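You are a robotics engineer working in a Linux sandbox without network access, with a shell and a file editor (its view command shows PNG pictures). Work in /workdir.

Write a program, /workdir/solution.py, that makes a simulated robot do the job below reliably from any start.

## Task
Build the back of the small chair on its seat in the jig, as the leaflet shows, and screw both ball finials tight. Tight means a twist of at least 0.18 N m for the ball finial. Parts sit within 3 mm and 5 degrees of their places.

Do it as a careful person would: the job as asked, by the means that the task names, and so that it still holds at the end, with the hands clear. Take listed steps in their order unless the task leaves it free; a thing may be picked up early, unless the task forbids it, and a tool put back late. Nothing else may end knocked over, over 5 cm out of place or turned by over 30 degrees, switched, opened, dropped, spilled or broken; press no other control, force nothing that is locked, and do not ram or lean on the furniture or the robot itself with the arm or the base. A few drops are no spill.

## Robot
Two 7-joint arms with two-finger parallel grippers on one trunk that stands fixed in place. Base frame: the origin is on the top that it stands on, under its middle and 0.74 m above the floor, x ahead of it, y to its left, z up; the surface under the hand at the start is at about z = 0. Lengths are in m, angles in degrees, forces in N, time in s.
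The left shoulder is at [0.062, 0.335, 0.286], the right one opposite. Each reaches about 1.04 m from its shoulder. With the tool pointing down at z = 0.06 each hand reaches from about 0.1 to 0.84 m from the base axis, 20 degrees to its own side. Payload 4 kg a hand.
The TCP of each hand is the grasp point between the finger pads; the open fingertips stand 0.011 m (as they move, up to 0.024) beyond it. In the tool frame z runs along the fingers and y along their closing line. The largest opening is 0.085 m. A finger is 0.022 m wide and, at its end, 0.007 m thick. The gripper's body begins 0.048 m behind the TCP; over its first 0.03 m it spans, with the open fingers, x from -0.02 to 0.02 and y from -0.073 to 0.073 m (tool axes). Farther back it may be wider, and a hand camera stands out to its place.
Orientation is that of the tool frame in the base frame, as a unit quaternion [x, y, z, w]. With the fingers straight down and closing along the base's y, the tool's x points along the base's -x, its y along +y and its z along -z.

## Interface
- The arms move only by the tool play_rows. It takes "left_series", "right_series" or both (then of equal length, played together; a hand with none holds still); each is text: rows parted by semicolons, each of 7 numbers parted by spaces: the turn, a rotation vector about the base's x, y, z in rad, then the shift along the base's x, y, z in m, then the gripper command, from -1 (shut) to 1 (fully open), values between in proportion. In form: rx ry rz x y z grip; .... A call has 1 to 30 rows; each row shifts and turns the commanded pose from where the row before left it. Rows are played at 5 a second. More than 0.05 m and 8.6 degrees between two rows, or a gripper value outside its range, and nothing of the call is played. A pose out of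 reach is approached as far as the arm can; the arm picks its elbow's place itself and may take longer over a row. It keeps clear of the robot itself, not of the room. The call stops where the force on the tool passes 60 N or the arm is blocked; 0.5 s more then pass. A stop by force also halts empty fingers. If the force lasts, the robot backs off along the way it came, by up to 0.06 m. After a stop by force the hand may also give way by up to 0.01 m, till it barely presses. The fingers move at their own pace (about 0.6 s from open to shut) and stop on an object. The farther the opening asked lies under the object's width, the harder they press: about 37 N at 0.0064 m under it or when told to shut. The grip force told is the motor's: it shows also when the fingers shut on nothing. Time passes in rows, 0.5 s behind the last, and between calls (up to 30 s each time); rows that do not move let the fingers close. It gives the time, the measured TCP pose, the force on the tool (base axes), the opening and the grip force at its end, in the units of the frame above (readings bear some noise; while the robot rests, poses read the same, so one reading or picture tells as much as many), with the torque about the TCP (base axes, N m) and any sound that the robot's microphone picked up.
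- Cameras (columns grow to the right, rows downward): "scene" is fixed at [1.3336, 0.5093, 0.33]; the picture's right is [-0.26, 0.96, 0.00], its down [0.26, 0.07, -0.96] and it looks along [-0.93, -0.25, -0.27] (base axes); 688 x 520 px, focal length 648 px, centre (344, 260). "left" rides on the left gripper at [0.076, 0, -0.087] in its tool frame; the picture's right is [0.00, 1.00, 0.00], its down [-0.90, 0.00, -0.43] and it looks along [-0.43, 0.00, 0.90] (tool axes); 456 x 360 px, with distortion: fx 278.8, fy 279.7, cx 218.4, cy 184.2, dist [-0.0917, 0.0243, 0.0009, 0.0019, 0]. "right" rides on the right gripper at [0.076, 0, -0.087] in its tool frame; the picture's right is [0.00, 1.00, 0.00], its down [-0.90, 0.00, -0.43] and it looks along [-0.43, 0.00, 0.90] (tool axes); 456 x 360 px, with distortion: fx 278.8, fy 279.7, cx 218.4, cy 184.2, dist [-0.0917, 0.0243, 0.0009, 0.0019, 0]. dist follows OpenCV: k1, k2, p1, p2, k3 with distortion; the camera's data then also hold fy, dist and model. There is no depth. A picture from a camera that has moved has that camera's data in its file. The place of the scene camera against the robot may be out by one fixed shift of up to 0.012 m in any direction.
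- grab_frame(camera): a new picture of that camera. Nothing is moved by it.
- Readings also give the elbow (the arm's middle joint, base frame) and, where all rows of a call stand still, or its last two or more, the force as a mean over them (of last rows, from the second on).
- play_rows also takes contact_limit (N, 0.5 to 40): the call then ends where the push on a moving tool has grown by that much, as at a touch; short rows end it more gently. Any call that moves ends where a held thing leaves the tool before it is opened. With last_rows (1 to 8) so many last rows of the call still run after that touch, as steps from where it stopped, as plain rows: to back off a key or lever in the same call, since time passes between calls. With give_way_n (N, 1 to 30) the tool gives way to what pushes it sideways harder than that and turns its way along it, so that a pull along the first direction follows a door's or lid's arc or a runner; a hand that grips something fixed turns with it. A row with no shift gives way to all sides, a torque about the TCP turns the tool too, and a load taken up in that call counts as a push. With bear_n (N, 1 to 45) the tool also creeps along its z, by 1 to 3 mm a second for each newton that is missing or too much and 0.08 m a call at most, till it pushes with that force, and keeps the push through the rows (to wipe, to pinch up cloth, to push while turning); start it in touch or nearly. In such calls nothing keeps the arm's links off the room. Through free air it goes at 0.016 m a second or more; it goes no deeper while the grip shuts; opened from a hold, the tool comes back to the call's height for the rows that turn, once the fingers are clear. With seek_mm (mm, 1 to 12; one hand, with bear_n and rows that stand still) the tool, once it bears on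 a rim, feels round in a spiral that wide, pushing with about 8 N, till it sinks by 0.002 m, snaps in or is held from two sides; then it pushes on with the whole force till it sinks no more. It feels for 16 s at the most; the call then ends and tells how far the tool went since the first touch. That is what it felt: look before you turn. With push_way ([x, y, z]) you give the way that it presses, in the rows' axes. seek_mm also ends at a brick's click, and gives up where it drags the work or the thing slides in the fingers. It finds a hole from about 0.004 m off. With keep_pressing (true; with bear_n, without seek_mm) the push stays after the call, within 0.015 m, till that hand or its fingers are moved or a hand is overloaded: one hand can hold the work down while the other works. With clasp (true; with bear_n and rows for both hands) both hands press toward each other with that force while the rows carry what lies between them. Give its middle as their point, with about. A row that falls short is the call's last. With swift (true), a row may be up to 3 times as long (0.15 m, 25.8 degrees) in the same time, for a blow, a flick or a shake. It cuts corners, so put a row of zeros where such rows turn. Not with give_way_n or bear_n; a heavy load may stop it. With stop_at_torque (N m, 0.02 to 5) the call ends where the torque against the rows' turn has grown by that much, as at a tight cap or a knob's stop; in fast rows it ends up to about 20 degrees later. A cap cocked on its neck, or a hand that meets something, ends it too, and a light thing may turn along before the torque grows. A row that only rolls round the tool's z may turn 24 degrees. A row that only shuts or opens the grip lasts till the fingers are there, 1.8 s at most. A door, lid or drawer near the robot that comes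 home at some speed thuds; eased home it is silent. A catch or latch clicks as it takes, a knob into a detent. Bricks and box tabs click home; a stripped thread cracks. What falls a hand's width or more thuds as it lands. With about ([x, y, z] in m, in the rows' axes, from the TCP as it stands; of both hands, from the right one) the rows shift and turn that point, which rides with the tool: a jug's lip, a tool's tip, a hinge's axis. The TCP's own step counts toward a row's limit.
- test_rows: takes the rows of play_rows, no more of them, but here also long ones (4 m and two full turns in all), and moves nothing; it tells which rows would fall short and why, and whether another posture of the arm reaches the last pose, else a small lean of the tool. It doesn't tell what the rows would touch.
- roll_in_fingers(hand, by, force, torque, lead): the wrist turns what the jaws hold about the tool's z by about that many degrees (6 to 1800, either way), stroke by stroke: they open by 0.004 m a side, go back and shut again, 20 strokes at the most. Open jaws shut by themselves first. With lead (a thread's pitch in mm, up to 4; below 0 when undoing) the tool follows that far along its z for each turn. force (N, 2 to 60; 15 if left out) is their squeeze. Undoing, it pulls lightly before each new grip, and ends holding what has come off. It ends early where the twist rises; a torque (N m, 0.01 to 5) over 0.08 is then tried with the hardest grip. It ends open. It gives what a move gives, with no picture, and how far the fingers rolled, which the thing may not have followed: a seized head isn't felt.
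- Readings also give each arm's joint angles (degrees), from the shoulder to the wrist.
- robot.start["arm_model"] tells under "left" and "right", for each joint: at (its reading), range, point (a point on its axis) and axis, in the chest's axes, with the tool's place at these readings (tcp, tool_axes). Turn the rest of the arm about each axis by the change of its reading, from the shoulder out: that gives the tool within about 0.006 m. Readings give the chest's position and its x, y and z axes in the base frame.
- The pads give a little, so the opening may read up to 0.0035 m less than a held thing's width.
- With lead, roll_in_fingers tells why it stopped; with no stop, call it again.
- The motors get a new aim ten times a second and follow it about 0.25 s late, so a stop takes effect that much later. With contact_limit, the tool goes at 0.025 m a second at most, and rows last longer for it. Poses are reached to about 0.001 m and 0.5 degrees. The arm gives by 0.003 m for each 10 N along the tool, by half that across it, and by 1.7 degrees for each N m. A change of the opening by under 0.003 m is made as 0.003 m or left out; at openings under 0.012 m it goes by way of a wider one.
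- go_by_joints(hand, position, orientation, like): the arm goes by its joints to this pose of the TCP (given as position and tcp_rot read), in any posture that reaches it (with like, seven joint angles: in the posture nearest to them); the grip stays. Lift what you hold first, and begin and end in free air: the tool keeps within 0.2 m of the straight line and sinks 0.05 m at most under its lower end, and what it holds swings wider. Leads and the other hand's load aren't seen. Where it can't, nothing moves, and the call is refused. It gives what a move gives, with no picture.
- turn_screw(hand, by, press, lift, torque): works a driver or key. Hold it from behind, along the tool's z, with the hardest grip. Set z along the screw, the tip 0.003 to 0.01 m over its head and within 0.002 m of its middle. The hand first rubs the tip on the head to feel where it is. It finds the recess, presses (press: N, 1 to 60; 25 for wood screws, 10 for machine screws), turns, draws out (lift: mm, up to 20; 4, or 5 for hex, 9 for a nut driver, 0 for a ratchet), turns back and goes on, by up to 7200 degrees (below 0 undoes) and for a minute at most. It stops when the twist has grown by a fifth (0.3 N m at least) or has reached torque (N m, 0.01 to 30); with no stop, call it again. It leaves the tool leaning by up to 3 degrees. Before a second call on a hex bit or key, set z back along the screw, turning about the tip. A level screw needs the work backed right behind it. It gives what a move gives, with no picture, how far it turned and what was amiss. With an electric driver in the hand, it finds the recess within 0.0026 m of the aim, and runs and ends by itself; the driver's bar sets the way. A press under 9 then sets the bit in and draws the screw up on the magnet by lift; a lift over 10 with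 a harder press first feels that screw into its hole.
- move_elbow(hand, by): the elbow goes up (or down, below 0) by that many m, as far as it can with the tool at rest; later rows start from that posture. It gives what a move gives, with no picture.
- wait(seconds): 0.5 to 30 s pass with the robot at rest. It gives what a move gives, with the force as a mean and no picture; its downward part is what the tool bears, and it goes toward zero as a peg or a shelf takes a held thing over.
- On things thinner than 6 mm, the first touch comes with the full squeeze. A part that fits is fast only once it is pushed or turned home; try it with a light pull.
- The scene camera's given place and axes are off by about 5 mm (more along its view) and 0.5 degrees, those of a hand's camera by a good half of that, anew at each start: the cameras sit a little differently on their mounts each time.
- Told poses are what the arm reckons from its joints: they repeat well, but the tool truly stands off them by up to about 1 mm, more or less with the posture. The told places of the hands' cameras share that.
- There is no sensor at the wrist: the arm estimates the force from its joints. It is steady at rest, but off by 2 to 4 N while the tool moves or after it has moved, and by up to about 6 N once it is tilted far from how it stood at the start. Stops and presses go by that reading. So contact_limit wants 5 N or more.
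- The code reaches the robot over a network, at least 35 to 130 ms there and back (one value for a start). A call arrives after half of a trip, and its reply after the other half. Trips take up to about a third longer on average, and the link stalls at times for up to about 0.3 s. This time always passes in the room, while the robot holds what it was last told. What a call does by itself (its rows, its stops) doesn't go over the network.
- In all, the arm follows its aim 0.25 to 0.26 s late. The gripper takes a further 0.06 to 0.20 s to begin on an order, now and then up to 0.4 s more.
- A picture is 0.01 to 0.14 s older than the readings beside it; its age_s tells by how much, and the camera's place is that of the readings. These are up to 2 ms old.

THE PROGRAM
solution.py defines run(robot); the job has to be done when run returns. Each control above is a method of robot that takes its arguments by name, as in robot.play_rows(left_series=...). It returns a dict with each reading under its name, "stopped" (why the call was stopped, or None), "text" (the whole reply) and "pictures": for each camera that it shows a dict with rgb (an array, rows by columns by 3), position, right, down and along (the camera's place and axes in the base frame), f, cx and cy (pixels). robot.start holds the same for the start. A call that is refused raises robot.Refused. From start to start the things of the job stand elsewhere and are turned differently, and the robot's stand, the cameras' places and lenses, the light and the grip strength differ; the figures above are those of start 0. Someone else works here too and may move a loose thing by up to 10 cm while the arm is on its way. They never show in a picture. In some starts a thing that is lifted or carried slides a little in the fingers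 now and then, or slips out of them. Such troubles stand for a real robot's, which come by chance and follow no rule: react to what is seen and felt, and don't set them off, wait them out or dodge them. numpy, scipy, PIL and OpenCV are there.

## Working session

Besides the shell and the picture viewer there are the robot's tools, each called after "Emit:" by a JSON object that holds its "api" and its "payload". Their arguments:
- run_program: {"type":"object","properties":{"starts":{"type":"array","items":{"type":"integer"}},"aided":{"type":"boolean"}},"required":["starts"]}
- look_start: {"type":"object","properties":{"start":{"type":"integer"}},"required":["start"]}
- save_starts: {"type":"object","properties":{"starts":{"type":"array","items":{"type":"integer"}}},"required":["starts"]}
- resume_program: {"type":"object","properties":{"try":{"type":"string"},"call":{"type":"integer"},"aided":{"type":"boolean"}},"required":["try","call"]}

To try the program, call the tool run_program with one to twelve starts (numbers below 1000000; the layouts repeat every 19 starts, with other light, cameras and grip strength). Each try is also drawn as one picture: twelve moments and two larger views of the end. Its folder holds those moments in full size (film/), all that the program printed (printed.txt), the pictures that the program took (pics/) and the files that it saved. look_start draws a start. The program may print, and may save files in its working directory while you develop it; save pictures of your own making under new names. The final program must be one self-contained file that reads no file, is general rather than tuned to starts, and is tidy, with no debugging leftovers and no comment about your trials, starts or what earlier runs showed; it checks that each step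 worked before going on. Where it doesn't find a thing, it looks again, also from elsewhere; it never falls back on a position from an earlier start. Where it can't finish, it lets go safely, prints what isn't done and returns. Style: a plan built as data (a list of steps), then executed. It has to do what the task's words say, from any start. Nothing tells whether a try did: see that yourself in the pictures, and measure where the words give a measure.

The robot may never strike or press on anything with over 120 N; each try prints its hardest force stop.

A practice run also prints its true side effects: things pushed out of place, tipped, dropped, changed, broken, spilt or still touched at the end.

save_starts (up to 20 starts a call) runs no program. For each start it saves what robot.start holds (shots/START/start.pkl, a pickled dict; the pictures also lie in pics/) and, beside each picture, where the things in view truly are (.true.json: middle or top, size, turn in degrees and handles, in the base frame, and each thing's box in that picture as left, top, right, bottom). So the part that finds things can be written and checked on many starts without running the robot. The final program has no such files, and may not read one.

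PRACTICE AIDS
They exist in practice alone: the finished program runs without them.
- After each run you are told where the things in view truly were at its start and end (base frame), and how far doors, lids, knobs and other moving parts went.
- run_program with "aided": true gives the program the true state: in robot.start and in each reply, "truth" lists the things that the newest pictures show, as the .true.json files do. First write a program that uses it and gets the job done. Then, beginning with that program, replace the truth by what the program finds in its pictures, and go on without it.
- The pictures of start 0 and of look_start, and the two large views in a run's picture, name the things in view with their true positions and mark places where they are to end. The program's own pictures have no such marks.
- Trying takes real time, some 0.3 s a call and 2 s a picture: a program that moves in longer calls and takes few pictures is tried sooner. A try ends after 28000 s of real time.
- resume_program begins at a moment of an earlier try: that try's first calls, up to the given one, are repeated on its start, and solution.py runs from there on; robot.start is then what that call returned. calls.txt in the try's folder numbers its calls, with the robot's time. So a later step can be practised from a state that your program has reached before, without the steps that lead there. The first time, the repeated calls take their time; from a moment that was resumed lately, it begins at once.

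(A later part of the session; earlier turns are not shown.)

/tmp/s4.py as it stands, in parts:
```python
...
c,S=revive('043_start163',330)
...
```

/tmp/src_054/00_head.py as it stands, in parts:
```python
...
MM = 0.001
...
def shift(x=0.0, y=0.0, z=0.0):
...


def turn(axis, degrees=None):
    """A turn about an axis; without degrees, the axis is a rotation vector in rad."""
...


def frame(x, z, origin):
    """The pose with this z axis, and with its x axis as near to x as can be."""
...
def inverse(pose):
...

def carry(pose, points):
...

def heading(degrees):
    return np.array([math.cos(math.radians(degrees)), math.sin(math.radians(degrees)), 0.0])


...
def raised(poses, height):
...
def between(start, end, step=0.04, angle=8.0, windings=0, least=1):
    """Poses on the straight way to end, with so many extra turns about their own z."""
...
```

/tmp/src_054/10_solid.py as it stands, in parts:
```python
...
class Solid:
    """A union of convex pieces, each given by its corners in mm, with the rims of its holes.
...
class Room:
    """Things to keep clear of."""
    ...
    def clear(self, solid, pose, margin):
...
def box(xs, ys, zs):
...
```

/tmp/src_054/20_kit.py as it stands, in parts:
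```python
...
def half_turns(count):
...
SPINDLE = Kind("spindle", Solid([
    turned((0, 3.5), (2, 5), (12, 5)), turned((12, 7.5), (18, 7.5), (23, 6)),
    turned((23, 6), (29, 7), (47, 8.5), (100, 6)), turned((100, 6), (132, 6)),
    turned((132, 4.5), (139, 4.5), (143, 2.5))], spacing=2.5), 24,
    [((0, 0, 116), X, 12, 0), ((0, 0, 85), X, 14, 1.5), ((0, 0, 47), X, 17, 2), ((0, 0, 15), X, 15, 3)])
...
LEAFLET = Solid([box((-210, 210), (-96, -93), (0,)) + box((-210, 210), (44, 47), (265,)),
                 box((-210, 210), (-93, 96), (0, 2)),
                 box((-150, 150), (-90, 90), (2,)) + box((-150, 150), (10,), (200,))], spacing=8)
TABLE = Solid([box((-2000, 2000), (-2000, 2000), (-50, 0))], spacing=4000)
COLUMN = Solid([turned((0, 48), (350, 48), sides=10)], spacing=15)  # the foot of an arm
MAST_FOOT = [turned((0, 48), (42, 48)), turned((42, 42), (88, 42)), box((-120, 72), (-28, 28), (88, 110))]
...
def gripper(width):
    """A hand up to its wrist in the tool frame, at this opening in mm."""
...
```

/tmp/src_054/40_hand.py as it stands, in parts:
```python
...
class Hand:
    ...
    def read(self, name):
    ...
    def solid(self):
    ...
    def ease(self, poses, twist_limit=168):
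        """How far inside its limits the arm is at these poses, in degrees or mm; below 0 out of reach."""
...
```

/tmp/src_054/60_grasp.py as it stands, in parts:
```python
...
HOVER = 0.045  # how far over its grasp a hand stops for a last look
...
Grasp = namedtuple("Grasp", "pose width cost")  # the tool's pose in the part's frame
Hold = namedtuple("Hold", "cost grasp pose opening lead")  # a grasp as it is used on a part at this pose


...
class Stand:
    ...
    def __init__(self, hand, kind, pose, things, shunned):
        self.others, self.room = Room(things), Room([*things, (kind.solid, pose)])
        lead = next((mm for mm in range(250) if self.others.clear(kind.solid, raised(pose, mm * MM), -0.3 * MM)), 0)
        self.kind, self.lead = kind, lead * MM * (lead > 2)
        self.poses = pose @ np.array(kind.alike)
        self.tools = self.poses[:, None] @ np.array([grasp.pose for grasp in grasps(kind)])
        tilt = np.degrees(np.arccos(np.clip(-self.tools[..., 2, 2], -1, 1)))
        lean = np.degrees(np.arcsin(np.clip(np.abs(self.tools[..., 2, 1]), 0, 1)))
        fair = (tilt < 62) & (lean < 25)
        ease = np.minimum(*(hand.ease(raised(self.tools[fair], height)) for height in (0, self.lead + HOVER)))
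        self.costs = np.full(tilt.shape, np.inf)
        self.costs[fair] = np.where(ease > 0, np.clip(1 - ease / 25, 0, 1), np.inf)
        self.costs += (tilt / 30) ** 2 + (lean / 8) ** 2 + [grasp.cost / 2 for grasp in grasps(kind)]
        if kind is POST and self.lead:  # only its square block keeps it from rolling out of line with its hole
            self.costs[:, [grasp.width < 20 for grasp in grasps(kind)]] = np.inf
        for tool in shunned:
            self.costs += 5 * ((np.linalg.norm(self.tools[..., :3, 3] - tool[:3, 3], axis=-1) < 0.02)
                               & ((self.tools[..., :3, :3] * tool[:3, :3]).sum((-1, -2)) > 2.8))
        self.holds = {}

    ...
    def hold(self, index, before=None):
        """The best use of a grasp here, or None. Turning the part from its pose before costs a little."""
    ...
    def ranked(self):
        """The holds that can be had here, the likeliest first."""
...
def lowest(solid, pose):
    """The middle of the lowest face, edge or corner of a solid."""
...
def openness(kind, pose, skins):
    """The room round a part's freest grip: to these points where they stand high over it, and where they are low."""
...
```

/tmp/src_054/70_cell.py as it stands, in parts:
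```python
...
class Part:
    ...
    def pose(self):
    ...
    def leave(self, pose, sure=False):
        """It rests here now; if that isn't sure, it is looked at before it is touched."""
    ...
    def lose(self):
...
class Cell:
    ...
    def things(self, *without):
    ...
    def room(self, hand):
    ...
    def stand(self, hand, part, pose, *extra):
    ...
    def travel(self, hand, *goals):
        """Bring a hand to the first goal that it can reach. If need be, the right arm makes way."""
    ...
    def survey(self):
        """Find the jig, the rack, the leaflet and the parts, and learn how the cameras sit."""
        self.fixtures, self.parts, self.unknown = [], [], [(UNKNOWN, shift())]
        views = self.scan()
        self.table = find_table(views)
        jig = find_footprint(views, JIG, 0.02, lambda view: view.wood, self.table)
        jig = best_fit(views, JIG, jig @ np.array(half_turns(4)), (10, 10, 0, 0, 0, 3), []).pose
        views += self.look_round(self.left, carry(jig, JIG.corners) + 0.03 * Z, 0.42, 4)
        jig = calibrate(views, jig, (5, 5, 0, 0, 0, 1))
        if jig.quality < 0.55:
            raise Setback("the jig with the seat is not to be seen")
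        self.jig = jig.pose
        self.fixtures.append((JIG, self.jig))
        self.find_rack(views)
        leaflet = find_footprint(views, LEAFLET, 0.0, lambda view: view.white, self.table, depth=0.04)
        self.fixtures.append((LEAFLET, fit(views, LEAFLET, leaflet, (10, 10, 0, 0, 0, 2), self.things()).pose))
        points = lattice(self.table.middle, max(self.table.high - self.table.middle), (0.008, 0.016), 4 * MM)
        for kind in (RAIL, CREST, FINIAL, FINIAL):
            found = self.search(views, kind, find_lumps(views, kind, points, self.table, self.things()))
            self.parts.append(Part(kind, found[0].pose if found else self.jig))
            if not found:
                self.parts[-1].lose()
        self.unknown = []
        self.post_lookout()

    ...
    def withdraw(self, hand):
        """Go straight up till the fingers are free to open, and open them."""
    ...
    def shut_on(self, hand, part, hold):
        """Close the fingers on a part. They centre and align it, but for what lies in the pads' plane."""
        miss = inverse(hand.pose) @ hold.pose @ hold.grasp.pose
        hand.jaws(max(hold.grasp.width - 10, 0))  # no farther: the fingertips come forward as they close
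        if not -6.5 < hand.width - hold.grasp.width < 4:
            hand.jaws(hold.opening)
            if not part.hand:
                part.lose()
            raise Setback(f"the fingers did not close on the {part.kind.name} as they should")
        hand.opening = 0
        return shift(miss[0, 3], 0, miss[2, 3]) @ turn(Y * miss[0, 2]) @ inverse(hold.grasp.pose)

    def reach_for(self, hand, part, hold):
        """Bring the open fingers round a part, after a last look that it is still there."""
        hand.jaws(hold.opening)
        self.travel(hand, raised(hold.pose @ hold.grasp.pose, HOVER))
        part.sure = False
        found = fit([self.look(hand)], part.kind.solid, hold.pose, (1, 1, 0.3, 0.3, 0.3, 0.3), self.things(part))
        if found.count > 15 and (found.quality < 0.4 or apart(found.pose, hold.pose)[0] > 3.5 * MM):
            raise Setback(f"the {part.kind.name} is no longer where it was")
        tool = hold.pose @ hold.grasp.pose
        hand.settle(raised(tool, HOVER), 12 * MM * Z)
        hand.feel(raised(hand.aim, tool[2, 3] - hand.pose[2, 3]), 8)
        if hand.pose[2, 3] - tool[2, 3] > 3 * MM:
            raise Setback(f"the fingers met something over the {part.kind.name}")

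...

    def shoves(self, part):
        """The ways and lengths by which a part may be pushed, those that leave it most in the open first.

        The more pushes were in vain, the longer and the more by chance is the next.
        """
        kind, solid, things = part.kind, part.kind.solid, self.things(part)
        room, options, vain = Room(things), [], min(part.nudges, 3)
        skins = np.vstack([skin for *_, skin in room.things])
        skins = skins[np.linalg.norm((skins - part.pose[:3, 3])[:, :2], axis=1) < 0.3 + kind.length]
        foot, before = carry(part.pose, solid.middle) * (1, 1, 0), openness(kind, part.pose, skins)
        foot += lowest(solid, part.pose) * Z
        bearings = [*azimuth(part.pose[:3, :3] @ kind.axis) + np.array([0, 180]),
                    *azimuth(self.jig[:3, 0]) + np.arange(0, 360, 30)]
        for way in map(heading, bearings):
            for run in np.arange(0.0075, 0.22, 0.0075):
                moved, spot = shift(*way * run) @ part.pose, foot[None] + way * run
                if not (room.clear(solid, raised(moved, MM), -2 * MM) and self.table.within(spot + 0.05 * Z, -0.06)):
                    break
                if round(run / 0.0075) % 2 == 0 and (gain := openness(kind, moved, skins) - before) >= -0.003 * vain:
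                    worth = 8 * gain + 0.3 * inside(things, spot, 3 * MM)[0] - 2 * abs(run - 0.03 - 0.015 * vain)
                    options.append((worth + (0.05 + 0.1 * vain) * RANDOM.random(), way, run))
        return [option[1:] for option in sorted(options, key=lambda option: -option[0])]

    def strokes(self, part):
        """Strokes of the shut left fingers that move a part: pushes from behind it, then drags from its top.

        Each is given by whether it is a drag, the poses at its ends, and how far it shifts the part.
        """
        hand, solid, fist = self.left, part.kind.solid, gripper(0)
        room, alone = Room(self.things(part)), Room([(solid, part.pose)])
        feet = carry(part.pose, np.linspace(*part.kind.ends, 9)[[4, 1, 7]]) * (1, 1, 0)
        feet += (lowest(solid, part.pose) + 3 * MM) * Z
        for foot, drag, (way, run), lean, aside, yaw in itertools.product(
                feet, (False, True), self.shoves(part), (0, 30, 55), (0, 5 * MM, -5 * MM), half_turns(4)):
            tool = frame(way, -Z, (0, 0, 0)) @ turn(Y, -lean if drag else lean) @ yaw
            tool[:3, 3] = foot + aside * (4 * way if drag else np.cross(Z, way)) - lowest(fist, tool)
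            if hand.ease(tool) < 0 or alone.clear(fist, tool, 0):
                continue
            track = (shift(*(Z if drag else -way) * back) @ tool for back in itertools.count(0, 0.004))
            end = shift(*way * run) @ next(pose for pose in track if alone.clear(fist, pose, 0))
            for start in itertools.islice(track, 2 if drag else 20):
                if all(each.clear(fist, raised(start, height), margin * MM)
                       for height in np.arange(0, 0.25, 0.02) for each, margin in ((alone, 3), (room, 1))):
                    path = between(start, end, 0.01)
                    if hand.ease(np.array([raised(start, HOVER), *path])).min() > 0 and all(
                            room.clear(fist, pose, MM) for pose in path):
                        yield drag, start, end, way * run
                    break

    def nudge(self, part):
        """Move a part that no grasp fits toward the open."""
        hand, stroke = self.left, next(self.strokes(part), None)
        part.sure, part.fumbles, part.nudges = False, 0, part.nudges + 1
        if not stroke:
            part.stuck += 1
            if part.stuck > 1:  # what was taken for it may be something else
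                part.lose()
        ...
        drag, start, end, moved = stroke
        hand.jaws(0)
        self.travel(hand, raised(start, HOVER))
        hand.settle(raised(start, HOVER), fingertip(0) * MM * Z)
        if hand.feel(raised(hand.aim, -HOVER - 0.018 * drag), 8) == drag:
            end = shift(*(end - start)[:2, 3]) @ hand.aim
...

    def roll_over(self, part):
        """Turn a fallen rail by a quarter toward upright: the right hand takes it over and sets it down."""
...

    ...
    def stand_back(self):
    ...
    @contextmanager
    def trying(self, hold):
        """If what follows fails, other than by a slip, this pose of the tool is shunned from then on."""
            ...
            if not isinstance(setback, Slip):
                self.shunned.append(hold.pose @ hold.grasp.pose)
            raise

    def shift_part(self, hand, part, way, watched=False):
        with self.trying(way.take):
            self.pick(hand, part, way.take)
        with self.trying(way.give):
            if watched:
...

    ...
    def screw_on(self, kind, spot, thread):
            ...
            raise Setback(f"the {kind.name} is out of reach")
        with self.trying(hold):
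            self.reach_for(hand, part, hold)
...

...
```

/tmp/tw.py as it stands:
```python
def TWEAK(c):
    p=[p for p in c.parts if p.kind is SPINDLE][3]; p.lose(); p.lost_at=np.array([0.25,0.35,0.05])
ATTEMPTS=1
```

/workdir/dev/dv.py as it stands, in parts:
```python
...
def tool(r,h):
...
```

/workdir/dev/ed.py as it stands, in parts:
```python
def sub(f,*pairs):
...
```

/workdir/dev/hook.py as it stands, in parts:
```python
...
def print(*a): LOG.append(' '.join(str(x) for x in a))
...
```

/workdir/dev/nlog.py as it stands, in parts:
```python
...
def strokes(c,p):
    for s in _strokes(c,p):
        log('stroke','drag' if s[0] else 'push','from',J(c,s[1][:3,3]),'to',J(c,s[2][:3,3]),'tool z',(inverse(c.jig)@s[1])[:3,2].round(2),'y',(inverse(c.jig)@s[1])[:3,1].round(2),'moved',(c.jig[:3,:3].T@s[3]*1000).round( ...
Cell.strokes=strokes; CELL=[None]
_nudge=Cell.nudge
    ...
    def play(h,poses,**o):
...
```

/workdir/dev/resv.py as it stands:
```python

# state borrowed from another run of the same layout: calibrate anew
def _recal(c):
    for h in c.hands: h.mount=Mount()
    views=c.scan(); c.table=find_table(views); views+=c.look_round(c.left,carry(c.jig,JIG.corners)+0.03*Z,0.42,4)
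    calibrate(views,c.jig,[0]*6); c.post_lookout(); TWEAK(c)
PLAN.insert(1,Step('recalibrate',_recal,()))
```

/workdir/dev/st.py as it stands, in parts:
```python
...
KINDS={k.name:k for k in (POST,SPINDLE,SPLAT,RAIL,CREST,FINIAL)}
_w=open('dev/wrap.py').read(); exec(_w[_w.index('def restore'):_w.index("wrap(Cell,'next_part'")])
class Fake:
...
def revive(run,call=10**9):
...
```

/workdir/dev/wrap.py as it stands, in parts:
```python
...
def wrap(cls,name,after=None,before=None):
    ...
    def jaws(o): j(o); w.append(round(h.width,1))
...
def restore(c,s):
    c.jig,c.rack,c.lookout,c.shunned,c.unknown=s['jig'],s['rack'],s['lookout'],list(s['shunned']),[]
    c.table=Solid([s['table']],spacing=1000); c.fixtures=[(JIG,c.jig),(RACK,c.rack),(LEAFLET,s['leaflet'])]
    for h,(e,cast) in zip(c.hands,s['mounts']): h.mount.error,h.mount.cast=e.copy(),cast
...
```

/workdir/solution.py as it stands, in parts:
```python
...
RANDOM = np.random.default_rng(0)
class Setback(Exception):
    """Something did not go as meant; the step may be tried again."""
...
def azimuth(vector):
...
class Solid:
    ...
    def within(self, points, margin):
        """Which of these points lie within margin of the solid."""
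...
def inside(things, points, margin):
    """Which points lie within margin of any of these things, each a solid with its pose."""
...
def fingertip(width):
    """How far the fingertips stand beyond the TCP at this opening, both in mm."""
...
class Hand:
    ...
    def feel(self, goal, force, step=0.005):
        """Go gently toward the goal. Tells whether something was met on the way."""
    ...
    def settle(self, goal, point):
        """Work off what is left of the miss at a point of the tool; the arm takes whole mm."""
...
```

```bash
cd /workdir; python3 - <<'EOF'
exec(open('dev/ed.py').read())
sub('src/20_kit.py',("COLUMN = Solid(","BACKBOARD = Solid([box((-680, 680), (-8, 70), (0, 110))], spacing=25)  # along the table's rear edge\nCOLUMN = Solid("))
sub('src/70_cell.py',("""self.things()).pose))
        points = lattice""","""self.things()).pose))
        self.fixtures.append((BACKBOARD, self.jig @ shift(y=carry(inverse(self.jig), self.table.corners)[:, 1].max())))
        points = lattice"""),
("""                    if hand.ease(np.array([raised(start, HOVER), *path])).min() > 0 and all(
                            room.clear(fist, pose, MM) for pose in path):
""","""                    if (hand.ease(np.array([raised(start, HOVER), *path])).min() > 0
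                            and not any(much_alike(start, tool) for tool in self.shunned)
                            and all(room.clear(fist, pose, MM) for pose in path)):
"""),
("""        hand.jaws(0)
        self.travel(hand, raised(start, HOVER))
""","""        self.shunned.append(start)  # if it is in vain, the next stroke is to be another
        hand.jaws(0)
        self.travel(hand, raised(start, HOVER))
"""))
sub('src/60_grasp.py',("""            self.costs += 5 * ((np.linalg.norm(self.tools[..., :3, 3] - tool[:3, 3], axis=-1) < 0.02)
                               & ((self.tools[..., :3, :3] * tool[:3, :3]).sum((-1, -2)) > 2.8))
""","""            self.costs += 5 * much_alike(self.tools, tool)
"""))
sub('src/00_head.py',("def heading(","""def much_alike(poses, other):
    return ((np.linalg.norm(poses[..., :3, 3] - other[:3, 3], axis=-1) < 0.02)
            & ((poses[..., :3, :3] * other[:3, :3]).sum((-1, -2)) > 2.8))


def heading("""))
sub('dev/wrap.py',("(LEAFLET,s['leaflet'])]","(LEAFLET,s['leaflet']),(BACKBOARD,c.jig@shift(y=carry(inverse(c.jig),c.table.corners)[:,1].max()))]"))
EOF
head -c 700 dev/t4.py; OMP_NUM_THREADS=1 python3 /tmp/s4.py
```

```text
# offline: accuracy of two-camera fits of held / placed parts
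exec(open('dev/all.py').read())
import re,sys
def nums(s): return np.array([float(x) for x in re.findall(r'-?\d+\.?\d*',s)])
def session(run):
    S=load(run); import os
    f=glob.glob('runs/%s/log.txt'%run) or glob.glob('runs/%s/printed.txt'%run); L=open(f[0]).read().split('\n')
    M={}
    for l in L:
        m=re.match(r'\s+\[\d+ \d+s\] (left|right) \[(.*)\] \[(.*)\] cast (.*)',l)
        if m: M[m[1]]=Mount(); M[m[1]].error=np.r_[nums(m[2])*MM,np.radians(nums(m[3]))]; M[m[1]].cast=float(m[4])
        m=re.match(r'\s+\[\d+ \d+s\] jig \[(.*?)\] yaw (\S+)',l)
        if m: jig=shift(*nums(m[1])*MM)@turn(Z,float(m[2]))
    retur[[124. 382.  10.]
 [264. 414.   8.]]
left lead 0.0 finite 480 holds []
right lead 0.0 finite 912 holds []
50 [[-43.0, 42.0], [8.0, 29.0], [31.0, -116.0], [20.0, -72.0], [-12.0, 43.0], [16.0, -58.0], [12.0, -43.0], [-21.0, 21.0], [27.0, -101.0], [53.0, -53.0], [23.0, -87.0], [64.0, -64.0]]
   (False, array([173., 355.,  24.]), array([135., 392.,  24.]), array([-0.58,  0.58, -0.57]), array([-0.41,  0.4 ,  0.82]), array([-32.,  32.,   0.])) 7s
   (False, array([166., 354.,  24.]), array([129., 392.,  24.]), array([-0.58,  0.58, -0.57]), array([-0.41,  0.4 ,  0.82]), array([-32.,  32.,   0.])) 7s
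   (False, array([179., 356.,  24.]), array([142., 393.,  24.]), array([-0.58,  0.58, -0.57]), array([-0.41,  0.4 ,  0.82]), array([-32.,  32.,   0.])) 8s
51 [[64.0, -64.0], [23.0, -87.0], [-43.0, 42.0], [27.0, -101.0], [16.0, -58.0], [-12.0, 43.0], [20.0, -72.0], [8.0, 29.0], [53.0, -53.0], [39.0, -145.0], [-58.0, 15.0], [31.0, -116.0]]
   (False, array([173., 355.,  24.]), array([135., 392.,  24.]), array([-0.58,  0.58, -0.57]), array([-0.41,  0.4 ,  0.82]), array([-32.,  32.,   0.])) 7s
   (False, array([166., 354.,  24.]), array([129., 392.,  24.]), array([-0.58,  0.58, -0.57]), array([-0.41,  0.4 ,  0.82]), array([-32.,  32.,   0.])) 7s
   (False, array([179., 356.,  24.]), array([142., 393.,  24.]), array([-0.58,  0.58, -0.57]), array([-0.41,  0.4 ,  0.82]), array([-32.,  32.,   0.])) 7s
53 [[64.0, -64.0], [20.0, -72.0], [43.0, -159.0], [35.0, -130.0], [-43.0, 42.0], [53.0, -53.0], [27.0, -101.0], [51.0, -188.0], [-58.0, 15.0], [16.0, -58.0], [39.0, -145.0], [43.0, -42.0]]
   (False, array([173., 355.,  24.]), array([135., 392.,  24.]), array([-0.58,  0.58, -0.57]), array([-0.41,  0.4 ,  0.82]), array([-32.,  32.,   0.])) 8s
   (False, array([166., 354.,  24.]), array([129., 392.,  24.]), array([-0.58,  0.58, -0.57]), array([-0.41,  0.4 ,  0.82]), array([-32.,  32.,   0.])) 8s
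   (False, array([179., 356.,  24.]), array([142., 393.,  24.]), array([-0.58,  0.58, -0.57]), array([-0.41,  0.4 ,  0.82]), array([-32.,  32.,   0.])) 8s
53 [[27.0, -101.0], [-43.0, 42.0], [31.0, -116.0], [64.0, -64.0], [53.0, -53.0], [35.0, -130.0], [20.0, -72.0], [39.0, -145.0], [-72.0, 19.0], [32.0, -32.0], [15.0, 3.0], [-11.0, -11.0]]
   (False, array([173., 355.,  24.]), array([135., 392.,  24.]), array([-0.58,  0.58, -0.57]), array([-0.41,  0.4 ,  0.82]), array([-32.,  32.,   0.])) 9s
   (False, array([166., 354.,  24.]), array([129., 392.,  24.]), array([-0.58,  0.58, -0.57]), array([-0.41,  0.4 ,  0.82]), array([-32.,  32.,   0.])) 9s
   (False, array([179., 356.,  24.]), array([142., 393.,  24.]), array([-0.58,  0.58, -0.57]), array([-0.41,  0.4 ,  0.82]), array([-32.,  32.,   0.])) 9s
```

```bash
cd /workdir; cat > /tmp/s5.py <<'EOF'
import sys; A=sys.argv[1:]; sys.argv=['x']
exec(open('dev/st.py').read())
import time
def J(c,p): return (carry(inverse(c.jig),p)*1000).round().astype(int)
c,S=revive('043_start163',330)
p=[p for p in c.parts if p.kind is SPINDLE][3]; M=shift(*SPINDLE.solid.middle)
p.leave(shift(0.194,0.398,0.009)@turn(Z,-77+180)@turn(X,91)@inverse(M),True); print(J(c,carry(p.pose,SPINDLE.ends)))
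part=p; solid,fist=part.kind.solid,gripper(0)
room, alone = Room(c.things(part)), Room([(solid, part.pose)])
feet = carry(part.pose, np.linspace(*part.kind.ends, 9)[[4, 1, 7]]) * (1, 1, 0)
feet += (lowest(solid, part.pose) + 3 * MM) * Z
def stroke(hand,foot,drag,way,run,lean,aside,yaw):
    tool = frame(way, -Z, (0, 0, 0)) @ turn(Y, -lean if drag else lean) @ yaw
    tool[:3, 3] = foot + aside * (4 * way if drag else np.cross(Z, way)) - lowest(fist, tool)
    if hand.ease(tool) < 0 or alone.clear(fist, tool, 0): return
    track = (shift(*(Z if drag else -way) * back) @ tool for back in itertools.count(0, 0.004))
    end = shift(*way * run) @ next(pose for pose in track if alone.clear(fist, pose, 0))
    for start in itertools.islice(track, 2 if drag else 20):
        if all(each.clear(fist, raised(start, height), margin * MM) for height in np.arange(0, 0.25, 0.02) for each, margin in ((alone, 3), (room, 1))):
            path = between(start, end, 0.01)
            return hand.ease(np.array([raised(start, HOVER), *path])).min() > 0 and all(room.clear(fist, pose, MM) for pose in path)
skins = np.vstack([skin for *_, skin in room.things]); o0=openness(p.kind,p.pose,skins)
for way,run in c.shoves(p)[:30]:
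    t=time.time(); out=[]
    for hand,(i,foot),drag,lean in itertools.product(c.hands,enumerate(feet),(0,1),(0,30,55,-30)):
        if any(stroke(hand,foot,drag,way,run,lean,a,y) for a in (0,5*MM,-5*MM) for y in half_turns(4)): out.append(f"{hand.side[0]}{i}{'PD'[drag]}{lean}")
    print((c.jig[:3,:3].T@way*run*1000).round()[:2],'gain %.0f'%(1000*(openness(p.kind,shift(*way*run)@p.pose,skins)-o0)),*out,'%.0fs'%(time.time()-t),flush=True)
EOF
OMP_NUM_THREADS=1 python3 /tmp/s5.py
```

```text
[[-41 393  10]
 [ 80 317   8]]
[-0. 60.] gain 27 r1P55 1s
[26. 15.] gain 19 l1D30 r0P30 r0D-30 1s
[ -60. -104.] gain 41 1s
[-37. -65.] gain 30 r0D30 1s
[22. 39.] gain 21 r0P30 r0D-30 2s
[-30. -52.] gain 26 l1D55 r0D30 1s
[-22. -39.] gain 22 l1D55 r0D30 1s
[-0. 30.] gain 17 l1P55 r1P30 r1P55 1s
[-52. -91.] gain 40 1s
[ -0. -75.] gain 30 l1D55 r1D30 r1D55 1s
[-45. -78.] gain 34 r0D30 1s
[ -0. -90.] gain 33 l1D55 r1D30 r1D55 1s
[-0. 45.] gain 24 l1P55 r1P55 1s
[-15. -26.] gain 13 l1D55 r0D30 1s
[ -67. -117.] gain 41 1s
[ -0. -60.] gain 21 l1D55 r1D30 r1D55 1s
[15. 26.] gain 11 r0P30 r0D-30 2s
[15. -0.] gain 13 1s
[-15.  26.] gain 9 1s
[-15.   0.] gain 13 1s
[ -75. -130.] gain 41 1s
[13. -8.] gain 13 1s
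[30. -0.] gain 6 1s
[ 15. -26.] gain 10 1s
[-13.  -7.] gain 11 r0D30 1s
[-30.  52.] gain 16 1s
[-13.   8.] gain 14 1s
[ -82. -143.] gain 41 1s
[-13.   7.] gain 14 1s
[13.  7.] gain 10 l1D30 r0P30 r0D-30 r2P30 1s
```

```bash
cd /workdir; cat > /tmp/s6.py <<'EOF'
exec(open('/tmp/s5.py').read().split('for way,run in c.shoves')[0])
for way,run in c.shoves(p)[:30]:
    t=time.time(); P=shift(*way*run)@p.pose
    out=[(h.side[0],(lambda x:x and round(x.cost,1))(next(c.stand(h,p,P).ranked(),None))) for h in c.hands]
    print((c.jig[:3,:3].T@way*run*1000).round()[:2],'gain %.0f'%(1000*(openness(p.kind,P,skins)-o0)),*out,'%.1fs'%(time.time()-t),flush=True)
EOF
OMP_NUM_THREADS=1 python3 /tmp/s6.py; cat dev/wi.py; cat dev/inj2.py
```

```text
[[-41 393  10]
 [ 80 317   8]]
[-0. 60.] gain 27 ('l', np.float64(8.6)) ('r', None) 1.1s
[26. 15.] gain 19 ('l', None) ('r', None) 0.5s
[ -60. -104.] gain 41 ('l', np.float64(7.4)) ('r', np.float64(1.5)) 0.1s
[-37. -65.] gain 30 ('l', np.float64(8.6)) ('r', np.float64(2.7)) 0.2s
[22. 39.] gain 21 ('l', np.float64(9.2)) ('r', None) 0.3s
[-30. -52.] gain 26 ('l', np.float64(9.5)) ('r', np.float64(7.5)) 0.3s
[-22. -39.] gain 22 ('l', np.float64(10.5)) ('r', np.float64(8.1)) 0.3s
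[-0. 30.] gain 17 ('l', None) ('r', None) 0.3s
[-52. -91.] gain 40 ('l', np.float64(7.4)) ('r', np.float64(0.7)) 0.1s
[ -0. -75.] gain 30 ('l', np.float64(10.0)) ('r', np.float64(7.5)) 0.3s
[-45. -78.] gain 34 ('l', np.float64(9.1)) ('r', np.float64(0.7)) 0.1s
[ -0. -90.] gain 33 ('l', np.float64(9.6)) ('r', np.float64(7.5)) 0.2s
[-0. 45.] gain 24 ('l', None) ('r', None) 0.3s
[-15. -26.] gain 13 ('l', None) ('r', None) 0.4s
[ -67. -117.] gain 41 ('l', np.float64(1.4)) ('r', np.float64(0.5)) 0.1s
[ -0. -60.] gain 21 ('l', np.float64(10.0)) ('r', np.float64(7.5)) 0.3s
[15. 26.] gain 11 ('l', None) ('r', None) 0.3s
[15. -0.] gain 13 ('l', None) ('r', None) 0.4s
[-15.  26.] gain 9 ('l', None) ('r', None) 0.3s
[-15.   0.] gain 13 ('l', None) ('r', None) 0.4s
[ -75. -130.] gain 41 ('l', np.float64(2.4)) ('r', np.float64(0.5)) 0.1s
[13. -8.] gain 13 ('l', None) ('r', None) 0.4s
[30. -0.] gain 6 ('l', None) ('r', None) 0.4s
[ 15. -26.] gain 10 ('l', None) ('r', None) 0.4s
[-13.  -7.] gain 11 ('l', None) ('r', None) 0.4s
[-30.  52.] gain 16 ('l', None) ('r', None) 0.3s
[-13.   8.] gain 14 ('l', None) ('r', None) 0.4s
[ -82. -143.] gain 41 ('l', np.float64(7.7)) ('r', np.float64(0.5)) 0.1s
[-13.   7.] gain 14 ('l', None) ('r', None) 0.4s
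[13.  7.] gain 10 ('l', None) ('r', None) 0.4s
# what-if: kinematic stand-in, random resting poses
import sys; ARGS=sys.argv[1:]; sys.argv=['x','[]']
exec(open('dev/t3.py').read())
def setpose(h,T,q7=None):
    h.readings[h.side+'_position']=T[:3,3]; h.readings[h.side+'_tcp_rot']=Rotation.from_matrix(T[:3,:3]).as_quat(); h.aim=T
    h.readings[h.side+'_elbow']=h.shoulder+h.elbow(T); q=np.array(h.readings[h.side+'_joint angles'],float); tw=h.wrist_angles(T)[2]
    q[2]=0; q[6]=h.senses[1]*(tw if q7 is not None else tw+360*round((h.senses[1]*q[6]-tw)/360)); h.readings[h.side+'_joint angles']=q
def play(h,poses,**k):
    for T in poses: setpose(h,T)
Hand.play=play; Hand.reaches=lambda h,path: h.ease(np.array(path),181).min()>-3
def call(h,control,**k):
    if control=='go_by_joints': setpose(h,shift(*k['position'])@turn(Rotation.from_quat(k['orientation']).as_rotvec()),0)
Hand.call=call
def jaws(h,o): h.opening=o; h.readings[h.side+'_width']=o*MM
Hand.jaws=jaws
TRACE=[]
def reach_for(c,h,p,hold): h.jaws(hold.opening); c.travel(h,raised(hold.pose@hold.grasp.pose,HOVER)); h.play([hold.pose@hold.grasp.pose]); TRACE.append('%s:%d'%(desc(hold),hold.grasp.width))
def shut_on(c,h,p,hold): h.jaws(hold.grasp.width); return inverse(hold.grasp.pose)
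def insert(c,h,p,hold,pecks): h.play([hold.pose@inverse(p.local)]); TRACE.append('>'+desc(hold)); return True
Cell.reach_for,Cell.shut_on,Cell.insert=reach_for,shut_on,insert
Cell.watch=lambda c,p:None
def locate(c,p,goal): c.travel(c.right,c.wayside); p.sure=True
Cell.locate=locate
def inspect(c,p,*a): c.travel(c.right,c.lookout); p.sure=True
Cell.inspect=inspect
def random_rest(c,part,rng):
    k=part.kind; room=Room(c.things(part))
    while True:
        if k.axis[0]: R=turn(X,rng.choice([0,90,270,180] if k is RAIL else [0,90,270]))
        else: R=turn(X,{POST:92,SPINDLE:92,SPLAT:90,FINIAL:83}[k])
        T=c.jig@place(rng.uniform(-450,500),rng.uniform(-170,330),0)@turn(Z,rng.uniform(0,360))@R@shift(*-k.solid.middle)
        T=raised(T,-carry(T,k.solid.corners)[:,2].min())
        for z in (0,0.037,0.024):
            P=raised(T,z); mid=carry(P,k.solid.middle)*(1,1,0)+(z-0.002)*Z
            if room.clear(k.solid,raised(P,0.0006),0.0003) and (z==0 or any(s.within(carry(inverse(p),mid)[None],0)[0] for s,p in c.fixtures[:2])): return P
def trial(layout,stage,seed):
    rng=np.random.default_rng(seed); c=cell_for(layout); TRACE.clear()
    for step in PLAN[1:stage]:
        k,spot=step.arguments[:2]; g=c.jig@place(*spot); p=c.next_part(k,g); p.leave(g,True); p.built=True
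    k,spot=PLAN[stage].arguments[:2]; g=c.jig@place(*spot); p=c.next_part(k,g); p.leave(random_rest(c,p,rng),True)
    setpose(c.right,c.wayside,0); setpose(c.left,c.left.home(-20),0); return c,p,g,0.006*(k is FINIAL)
if __name__=='__main__' and ARGS:
    from collections import Counter
    tally=Counter()
    for seed in range(*eval(ARGS[1])):
        stages=eval(ARGS[0]); stage=stages[seed%len(stages)]; c,p,g,th=trial(seed%19,stage,seed); P=inverse(c.jig)@p.pose; t0=time.time(); msgs=[]
        for _ in range(4):
            try: c.let_go(); c.set_in(p,g,th); break
            except Setback as e: msgs.append(str(e)[-22:])
        key='ok' if not msgs else 'late' if len(msgs)<4 else 'FAIL'; tally[p.kind.name,key]+=1
        if msgs or len(ARGS)>2: print(seed,stage,p.kind.name,key,(carry(P,p.kind.solid.middle)*1000).round(),'az%.0f up%.0f'%(azimuth(P[:3,:3]@p.kind.axis),np.degrees(np.arccos(P[2,2].clip(-1,1)))),dict(Counter(msgs)),*TRACE[:8],'%.0fs'%(time.time()-t0),flush=True)
    print(sorted(tally.items()))

# ---- fault injection
INJECT={POST:1,RAIL:1,CREST:1,SPINDLE:1,SPLAT:2,FINIAL:1}; ROWS={POST:16,RAIL:25,SPINDLE:18,SPLAT:18,CREST:25,FINIAL:25}; LANE=1; SCREW=False
RNG=None; COUNT=[None]; DROPS={}; POLICY=['']
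def J(c,p): return (carry(inverse(c.jig),p)*1000).round().astype(int)
_shift_part=Cell.shift_part; _carry_low=Cell.carry_low
def carry_low(c,h,p,hold):
    if POLICY[0]=='lane': _carry_low(c,h,p,hold)
Cell.carry_low=carry_low
def shift_part(c,h,p,way,watched=False):
    global RNG,CELL
    CELL=c
    if RNG is None: RNG=np.random.default_rng(int(np.sum(SPY.start['pictures']['scene']['rgb'])))
    POLICY[0]='lane' if RNG.random()<LANE else 'high'
    COUNT[0]=int(RNG.integers(3,ROWS[p.kind])) if watched and DROPS.get(p,0)<INJECT.get(p.kind,0) else None
    try: return _shift_part(c,h,p,way,watched)
    finally: COUNT[0]=None
Cell.shift_part=shift_part
_watch=Cell.watch
def watch(c,p):
    COUNT[0]=None; _watch(c,p)
Cell.watch=watch
_play=Hand.play
def play(h,poses,**o):
    if h.load and COUNT[0] is not None and not o:
        if COUNT[0]<len(poses):
            n=COUNT[0]; COUNT[0]=None; p=h.load; DROPS[p]=DROPS.get(p,0)+1
            k=max(0,n-20)
            if k: _play(h,poses[:k])
            rows=h.series(poses[k:n+2])[h.side+'_series'].split('; '); g=2*min(h.width+(22 if h.load.kind is POST else 6),85)/85-1
            rows=[r if i<n-k else r.rsplit(' ',1)[0]+' %.4f'%g for i,r in enumerate(rows)]
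            h.call('play_rows',**{h.side+'_series':'; '.join(rows)}); h.aim=h.pose
            at=J(CELL,p.pose[:3,3]); h.call('wait',seconds=6)
            T=SPY.grab_frame(camera='scene')['truth']; SHOTS.pop()
            T=[t for t in T if kind_of(t['name']) is p.kind and not any(o is not p and np.linalg.norm(carry(o.pose,o.kind.solid.middle)-t['centre'])<0.012 for o in CELL.parts)]
            print('DROP',p.kind.name,POLICY[0],'row',n,'at',at,'->',[(J(CELL,np.array(t['centre'])).tolist(),t['tilt']) for t in T])
            if any(t['centre'][2]<-0.1 and tuple(t['centre']) not in GONE for t in T): p.gone=True; GONE.update(tuple(t['centre']) for t in T if t['centre'][2]<-0.1)
            poses=[h.aim]*4
        else: COUNT[0]-=len(poses)
    return _play(h,poses,**o)
GONE=set()
Hand.play=play
def _found(c,o,b,p,g):
    if o and b: print('FOUND',p.kind.name,J(c,carry(p.pose,p.kind.solid.middle)),'up',(inverse(c.jig)@p.pose)[:3,2].round(2))
    if o: p.was_lost=False
wrap(Cell,'confirm',_found,lambda c,p,g:getattr(p,'was_lost',False))
wrap(Part,'lose',lambda p,o,b:setattr(p,'was_lost',True))
if not SCREW:
    def screw_on(c,kind,spot,thread):
        goal=c.jig@place(*spot); part=c.next_part(kind,goal); c.set_in(part,goal,thread*MM); part.built=True
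    PLAN[:]=[Step(s.title,screw_on,s.arguments) if s.action is Cell.screw_on else s for s in PLAN[:-1]]
def carry_out(cell, step):
    nowhere=0
    for _ in range(ATTEMPTS):
        try:
            cell.let_go(); step.action(cell, *step.arguments); print(f"done: {step.title}"); return True
        except (Setback, cell.robot.Refused) as setback:
            print(f"{step.title}: {setback}"); nowhere+='nowhere' in str(setback) or 'no way' in str(setback)
        if nowhere>1 or any(getattr(p,'gone',0) and not p.built for p in cell.parts): break
    if not step.arguments or step.arguments[0] in (POST,RAIL): return False
    p=cell.next_part(step.arguments[0],cell.jig@place(*step.arguments[1]))
    p=next((o for o in cell.parts if o in DROPS and not o.built),p); p.built=True; print('GIVEN UP',step.title); return True
def save_shots():
    pickle.dump(SHOTS,open('shots.pkl','wb')); open('log.txt','w').write('\n'.join(LOG)+'\n')

wrap(Cell,'nudge',lambda c,o,b,p:log('nudged',p.kind.name,b,'->',J(c,carry(p.pose,p.kind.solid.middle))),lambda c,p:J(c,carry(p.pose,p.kind.solid.middle)))
wrap(Cell,'hand_over',lambda c,o,b,p,*a:log('handed over',p.kind.name),lambda c,p,*a:log('hand over',p.kind.name))
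```

```bash
cd /workdir; python3 - <<'EOF'
exec(open('dev/ed.py').read())
sub('src/70_cell.py',(("    def shoves(self, part):","    def roll_over("),'''    def awkwardness(self, part, pose):
        """The cost of the likeliest hold that either hand has on a part at this pose."""
        holds = (next(self.stand(hand, part, pose).ranked(), None) for hand in self.hands)
        return min((hold.cost for hold in holds if hold), default=20)

    def shoves(self, part):
        """The ways and lengths by which a part may be pushed, each with its worth: it is to end in the open.

        The more pushes were in vain, the longer is the next.
        """
        kind, solid, things = part.kind, part.kind.solid, self.things(part)
        room, vain = Room(things), min(part.nudges, 3)
        skins = np.vstack([skin for *_, skin in room.things])
        skins = skins[np.linalg.norm((skins - part.pose[:3, 3])[:, :2], axis=1) < 0.3 + kind.length]
        foot, before = carry(part.pose, solid.middle) * (1, 1, 0), openness(kind, part.pose, skins)
        foot += lowest(solid, part.pose) * Z
        bearings = [*azimuth(part.pose[:3, :3] @ kind.axis) + np.array([0, 180]),
                    *azimuth(self.jig[:3, 0]) + np.arange(0, 360, 30)]
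        for way in map(heading, bearings):
            for run in np.arange(0.0075, 0.22, 0.0075):
                moved, spot = shift(*way * run) @ part.pose, foot[None] + way * run
                if not (room.clear(solid, raised(moved, MM), -2 * MM) and self.table.within(spot + 0.05 * Z, -0.06)):
                    break
                if round(run / 0.0075) % 2 == 0 and (gain := openness(kind, moved, skins) - before) >= -0.003 * vain:
                    worth = 8 * gain + 0.3 * inside(things, spot, 3 * MM)[0] - 2 * abs(run - 0.03 - 0.015 * vain)
                    yield worth - 0.02 * self.awkwardness(part, moved), way, run

    def strokes(self, part):
        """Strokes of shut fingers that move a part, the best first: pushes from behind it, and drags from its top.

        Each is given by the hand, whether it is a drag, the poses at its ends, and how far it shifts the part.
        The more strokes were in vain, the more say has chance.
        """
        def rank(option):
            (worth, _, _), station, drag, hand = option
            flaws = 0.4 * bool(station) + 0.2 * drag + 0.1 * (hand is self.right)
            return flaws - worth - (0.05 + 0.15 * min(part.nudges, 3)) * RANDOM.random()

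        solid, fist = part.kind.solid, gripper(0)
        room, alone = Room(self.things(part)), Room([(solid, part.pose)])
        feet = carry(part.pose, np.linspace(*part.kind.ends, 9)[[4, 1, 7]]) * (1, 1, 0)
        feet += (lowest(solid, part.pose) + 3 * MM) * Z
        options = sorted(itertools.product(self.shoves(part), range(len(feet)), (False, True), self.hands), key=rank)
        for ((_, way, run), station, drag, hand), lean, aside, yaw in itertools.product(
                options, (0, 30, 55), (0, 5 * MM, -5 * MM), half_turns(4)):
            tool = frame(way, -Z, (0, 0, 0)) @ turn(Y, -lean if drag else lean) @ yaw
            tool[:3, 3] = feet[station] + aside * (4 * way if drag else np.cross(Z, way)) - lowest(fist, tool)
            if hand.ease(tool) < 0 or alone.clear(fist, tool, 0):
                continue
            track = (shift(*(Z if drag else -way) * back) @ tool for back in itertools.count(0, 0.004))
            end = shift(*way * run) @ next(pose for pose in track if alone.clear(fist, pose, 0))
            for start in itertools.islice(track, 2 if drag else 20):
                if all(each.clear(fist, raised(start, height), margin * MM)
                       for height in np.arange(0, 0.25, 0.02) for each, margin in ((alone, 3), (room, 1))):
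                    path = between(start, end, 0.01)
                    if (hand.ease(np.array([raised(start, HOVER), *path])).min() > 0
                            and not any(much_alike(start, other) for other in self.shunned)
                            and all(room.clear(fist, pose, MM) for pose in path)):
                        yield hand, drag, start, end, way * run
                    break

    def nudge(self, part):
        """Move a part that no grasp fits toward the open. A stroke that can't be begun is shunned from then on."""
        stroke = next(self.strokes(part), None)
        part.sure, part.fumbles, part.nudges = False, 0, part.nudges + 1
        if not stroke:
            part.stuck += 1
            if part.stuck > 1:  # what was taken for it may be something else
                part.lose()
            raise Setback(f"there is no way to grasp the {part.kind.name}")
        hand, drag, start, end, moved = stroke
        with self.trying(start):
            if hand is self.right:
                self.stand_back()
            hand.jaws(0)
            self.travel(hand, raised(start, HOVER))
            hand.settle(raised(start, HOVER), fingertip(0) * MM * Z)
            if hand.feel(raised(hand.aim, -HOVER - 0.018 * drag), 8) != drag or hand.pose[2, 3] > start[2, 3] + 6 * MM:
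                raise Setback(f"the fingers do not get at the {part.kind.name}")
        end = shift(*(end - start)[:2, 3]) @ hand.aim
        if drag:
            hand.play(between(hand.aim, end, 0.005), bear_n=10, push_way=[0, 0, -1])
        else:
            hand.feel(end, 15)
            hand.feel(shift(*(start - hand.aim)[:2, 3]) @ hand.aim, 12)
        part.leave(shift(*moved) @ part.pose)
        self.withdraw(hand)

'''),
('''    def trying(self, hold):''','''    def trying(self, tool):'''),
('''self.shunned.append(hold.pose @ hold.grasp.pose)''','''self.shunned.append(tool)'''),
('''self.trying(way.take)''','''self.trying(way.take.tool)'''),
('''self.trying(way.give)''','''self.trying(way.give.tool)'''),
('''with self.trying(hold):''','''with self.trying(hold.tool):'''),
('''miss = inverse(hand.pose) @ hold.pose @ hold.grasp.pose''','''miss = inverse(hand.pose) @ hold.tool'''),
('''self.travel(hand, raised(hold.pose @ hold.grasp.pose, HOVER))''','''self.travel(hand, raised(hold.tool, HOVER))'''),
('''        tool = hold.pose @ hold.grasp.pose
        hand.settle(raised(tool, HOVER), 12 * MM * Z)
        hand.feel(raised(hand.aim, tool[2, 3] - hand.pose[2, 3]), 8)
        if hand.pose[2, 3] - tool[2, 3] > 3 * MM:''','''        hand.settle(raised(hold.tool, HOVER), 12 * MM * Z)
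        hand.feel(raised(hand.aim, hold.tool[2, 3] - hand.pose[2, 3]), 8)
        if hand.pose[2, 3] - hold.tool[2, 3] > 3 * MM:'''))
sub('src/60_grasp.py',('''Hold = namedtuple("Hold", "cost grasp pose opening lead")  # a grasp as it is used on a part at this pose
''','''

class Hold(namedtuple("Hold", "cost grasp pose opening lead")):
    """A grasp as it is used on a part at this pose."""

    @property
    def tool(self):
        return self.pose @ self.grasp.pose
'''))
s=open('dev/nlog.py').read()
s=s.replace("log('stroke','drag' if s[0]","h,*s=s0=s; h,s=s0[0],s0[1:]\n        log('stroke',h.side,'drag' if s[0]").replace("CELL[0]=c; yield s","yield s0").replace("; CELL=[None]","")
open('dev/nlog.py','w').write(s)
EOF
cat src/*.py | awk 'length>120'; grep -n "hold.pose @ hold.grasp" src/*; cat dev/t3.py | head -24 | cut -c1-240; python3 dev/res.py 043_start163 330 1 dev/nlog.py dev/resv.py /tmp/tw.py; sed -i 's/^ATTEMPTS=1/ATTEMPTS=3/' solution.py
```

```text
exec(open('dev/all.py').read())
import json,sys
class Fake:
    class Refused(Exception): pass
    def __init__(s,st): s.start=st
def cell_for(i):
    st=pickle.load(open(f'shots/{i}/start.pkl','rb'))
    TR={}
    for f in glob.glob(f'shots/{i}/**/*.true.json',recursive=True):
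        j=json.load(open(f)); j=j if isinstance(j,list) else j.get('things',j)
        for t in j: TR[(t['name'],tuple(t['centre']))]=t
    TR=list(TR.values()); c=Cell(Fake(st)); 
    p=min((np.array(t['centre']) for t in tru(TR,'post')),key=lambda c:c[0])
    c.jig=seat_true([dict(name='seat',centre=p+carry(turn(Z,45),(0.35,-0.09,0)))]); c.rack=c.jig@place(-315,25,0)
    lf=tru(TR,'leaflet')[0]; c.fixtures=[(JIG,c.jig),(RACK,c.rack),(LEAFLET,shift(*lf['centre'][:2])@turn(Z,lf['yaw']))]
    c.parts=[Part(k,c.rack@p,True) for k,p in RACK_HOLES]+[Part(kind_of(t['name']),true_pose(t)) for t in TR if kind_of(t['name']) in (RAIL,CREST,FINIAL)]
    c.table=Solid([carry(c.jig,np.array(box((-0.7,0.7),(-0.2,0.5),(-0.05,0.3))))/MM],spacing=1000); c.unknown=[]; room=Room(c.things())
    back=carry(c.jig,(0,.095,.17))
    for aside in sorted(range(-60, 61, 10), key=abs):
        sight = unit(c.jig[:3, :3] @ heading(90 + aside) - 0.36 * Z)
        c.lookout = frame(np.cross(Z, sight), sight, back - 0.4 * sight) @ turn(X, -8) @ inverse(CAMERA)
        if c.right.ease(c.lookout) > 18 and c.right.passes(room, [c.lookout], 0.03): break
    else: aside=None
    c.aside=aside
built
resume at call 327
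```

Emit:
{"api": "resume_program", "payload": {"try": "054_start182", "call": 411, "aided": true}}

```text
start 182: the program ran to its end; ended at 1236 s after 256 calls; force stops 0; side effects: none; picture: runs/056_start182/film.png
truly, at the start (base frame, m): chair post middle [0.12, -0.05, 0.123], turned 45.0 degrees; chair post middle [0.17, 0.0, 0.123], turned 45.0 degrees; lower back rail middle [0.583, 0.304, 0.01], turned 130.0 degrees; turned spindle middle [0.144, -0.117, 0.084], turned 45.0 degrees; turned spindle middle [0.175, -0.086, 0.084], turned 45.0 degrees; turned spindle middle [0.206, -0.055, 0.084], turned 45.0 degrees; turned spindle middle [0.238, -0.024, 0.084], turned 45.0 degrees; vase splat middle [0.24, -0.12, 0.084], turned 45.0 degrees; arched crest rail middle [0.644, 0.36, 0.023], turned 135.0 degrees; ball finial middle [0.737, 0.349, 0.013], turned 124.0 degrees; ball finial middle [0.43, 0.356, 0.013], turned -52.0 degrees; leaflet middle [0.371, 0.561, 0.133], turned 55.0 degrees; small chair seat middle [0.431, 0.134, 0.025], turned 45.0 degrees
truly, at the end (base frame, m): chair post middle [0.276, 0.113, 0.136], turned 45.0 degrees; chair post middle [0.452, 0.29, 0.136], turned 45.0 degrees; lower back rail middle [0.364, 0.201, 0.081], turned 45.0 degrees; turned spindle middle [0.144, -0.117, 0.084], turned 45.0 degrees; turned spindle middle [0.175, -0.086, 0.084], turned 45.0 degrees; turned spindle middle [0.206, -0.055, 0.084], turned 45.0 degrees; turned spindle middle [0.193, 0.401, 0.009], turned -76.0 degrees; vase splat middle [0.24, -0.12, 0.084], turned 45.0 degrees; arched crest rail middle [0.644, 0.36, 0.023], turned 135.0 degrees; ball finial middle [0.737, 0.349, 0.013], turned 124.0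 degrees; ball finial middle [0.43, 0.356, 0.013], turned -52.0 degrees; leaflet middle [0.371, 0.561, 0.133], turned 55.0 degrees
first spindle: the right hand did not arrive: out of reach | first spindle: the right hand did not arrive: out of reach | first spindle: the right hand did not arrive: out of reach | not done: first spindle
```

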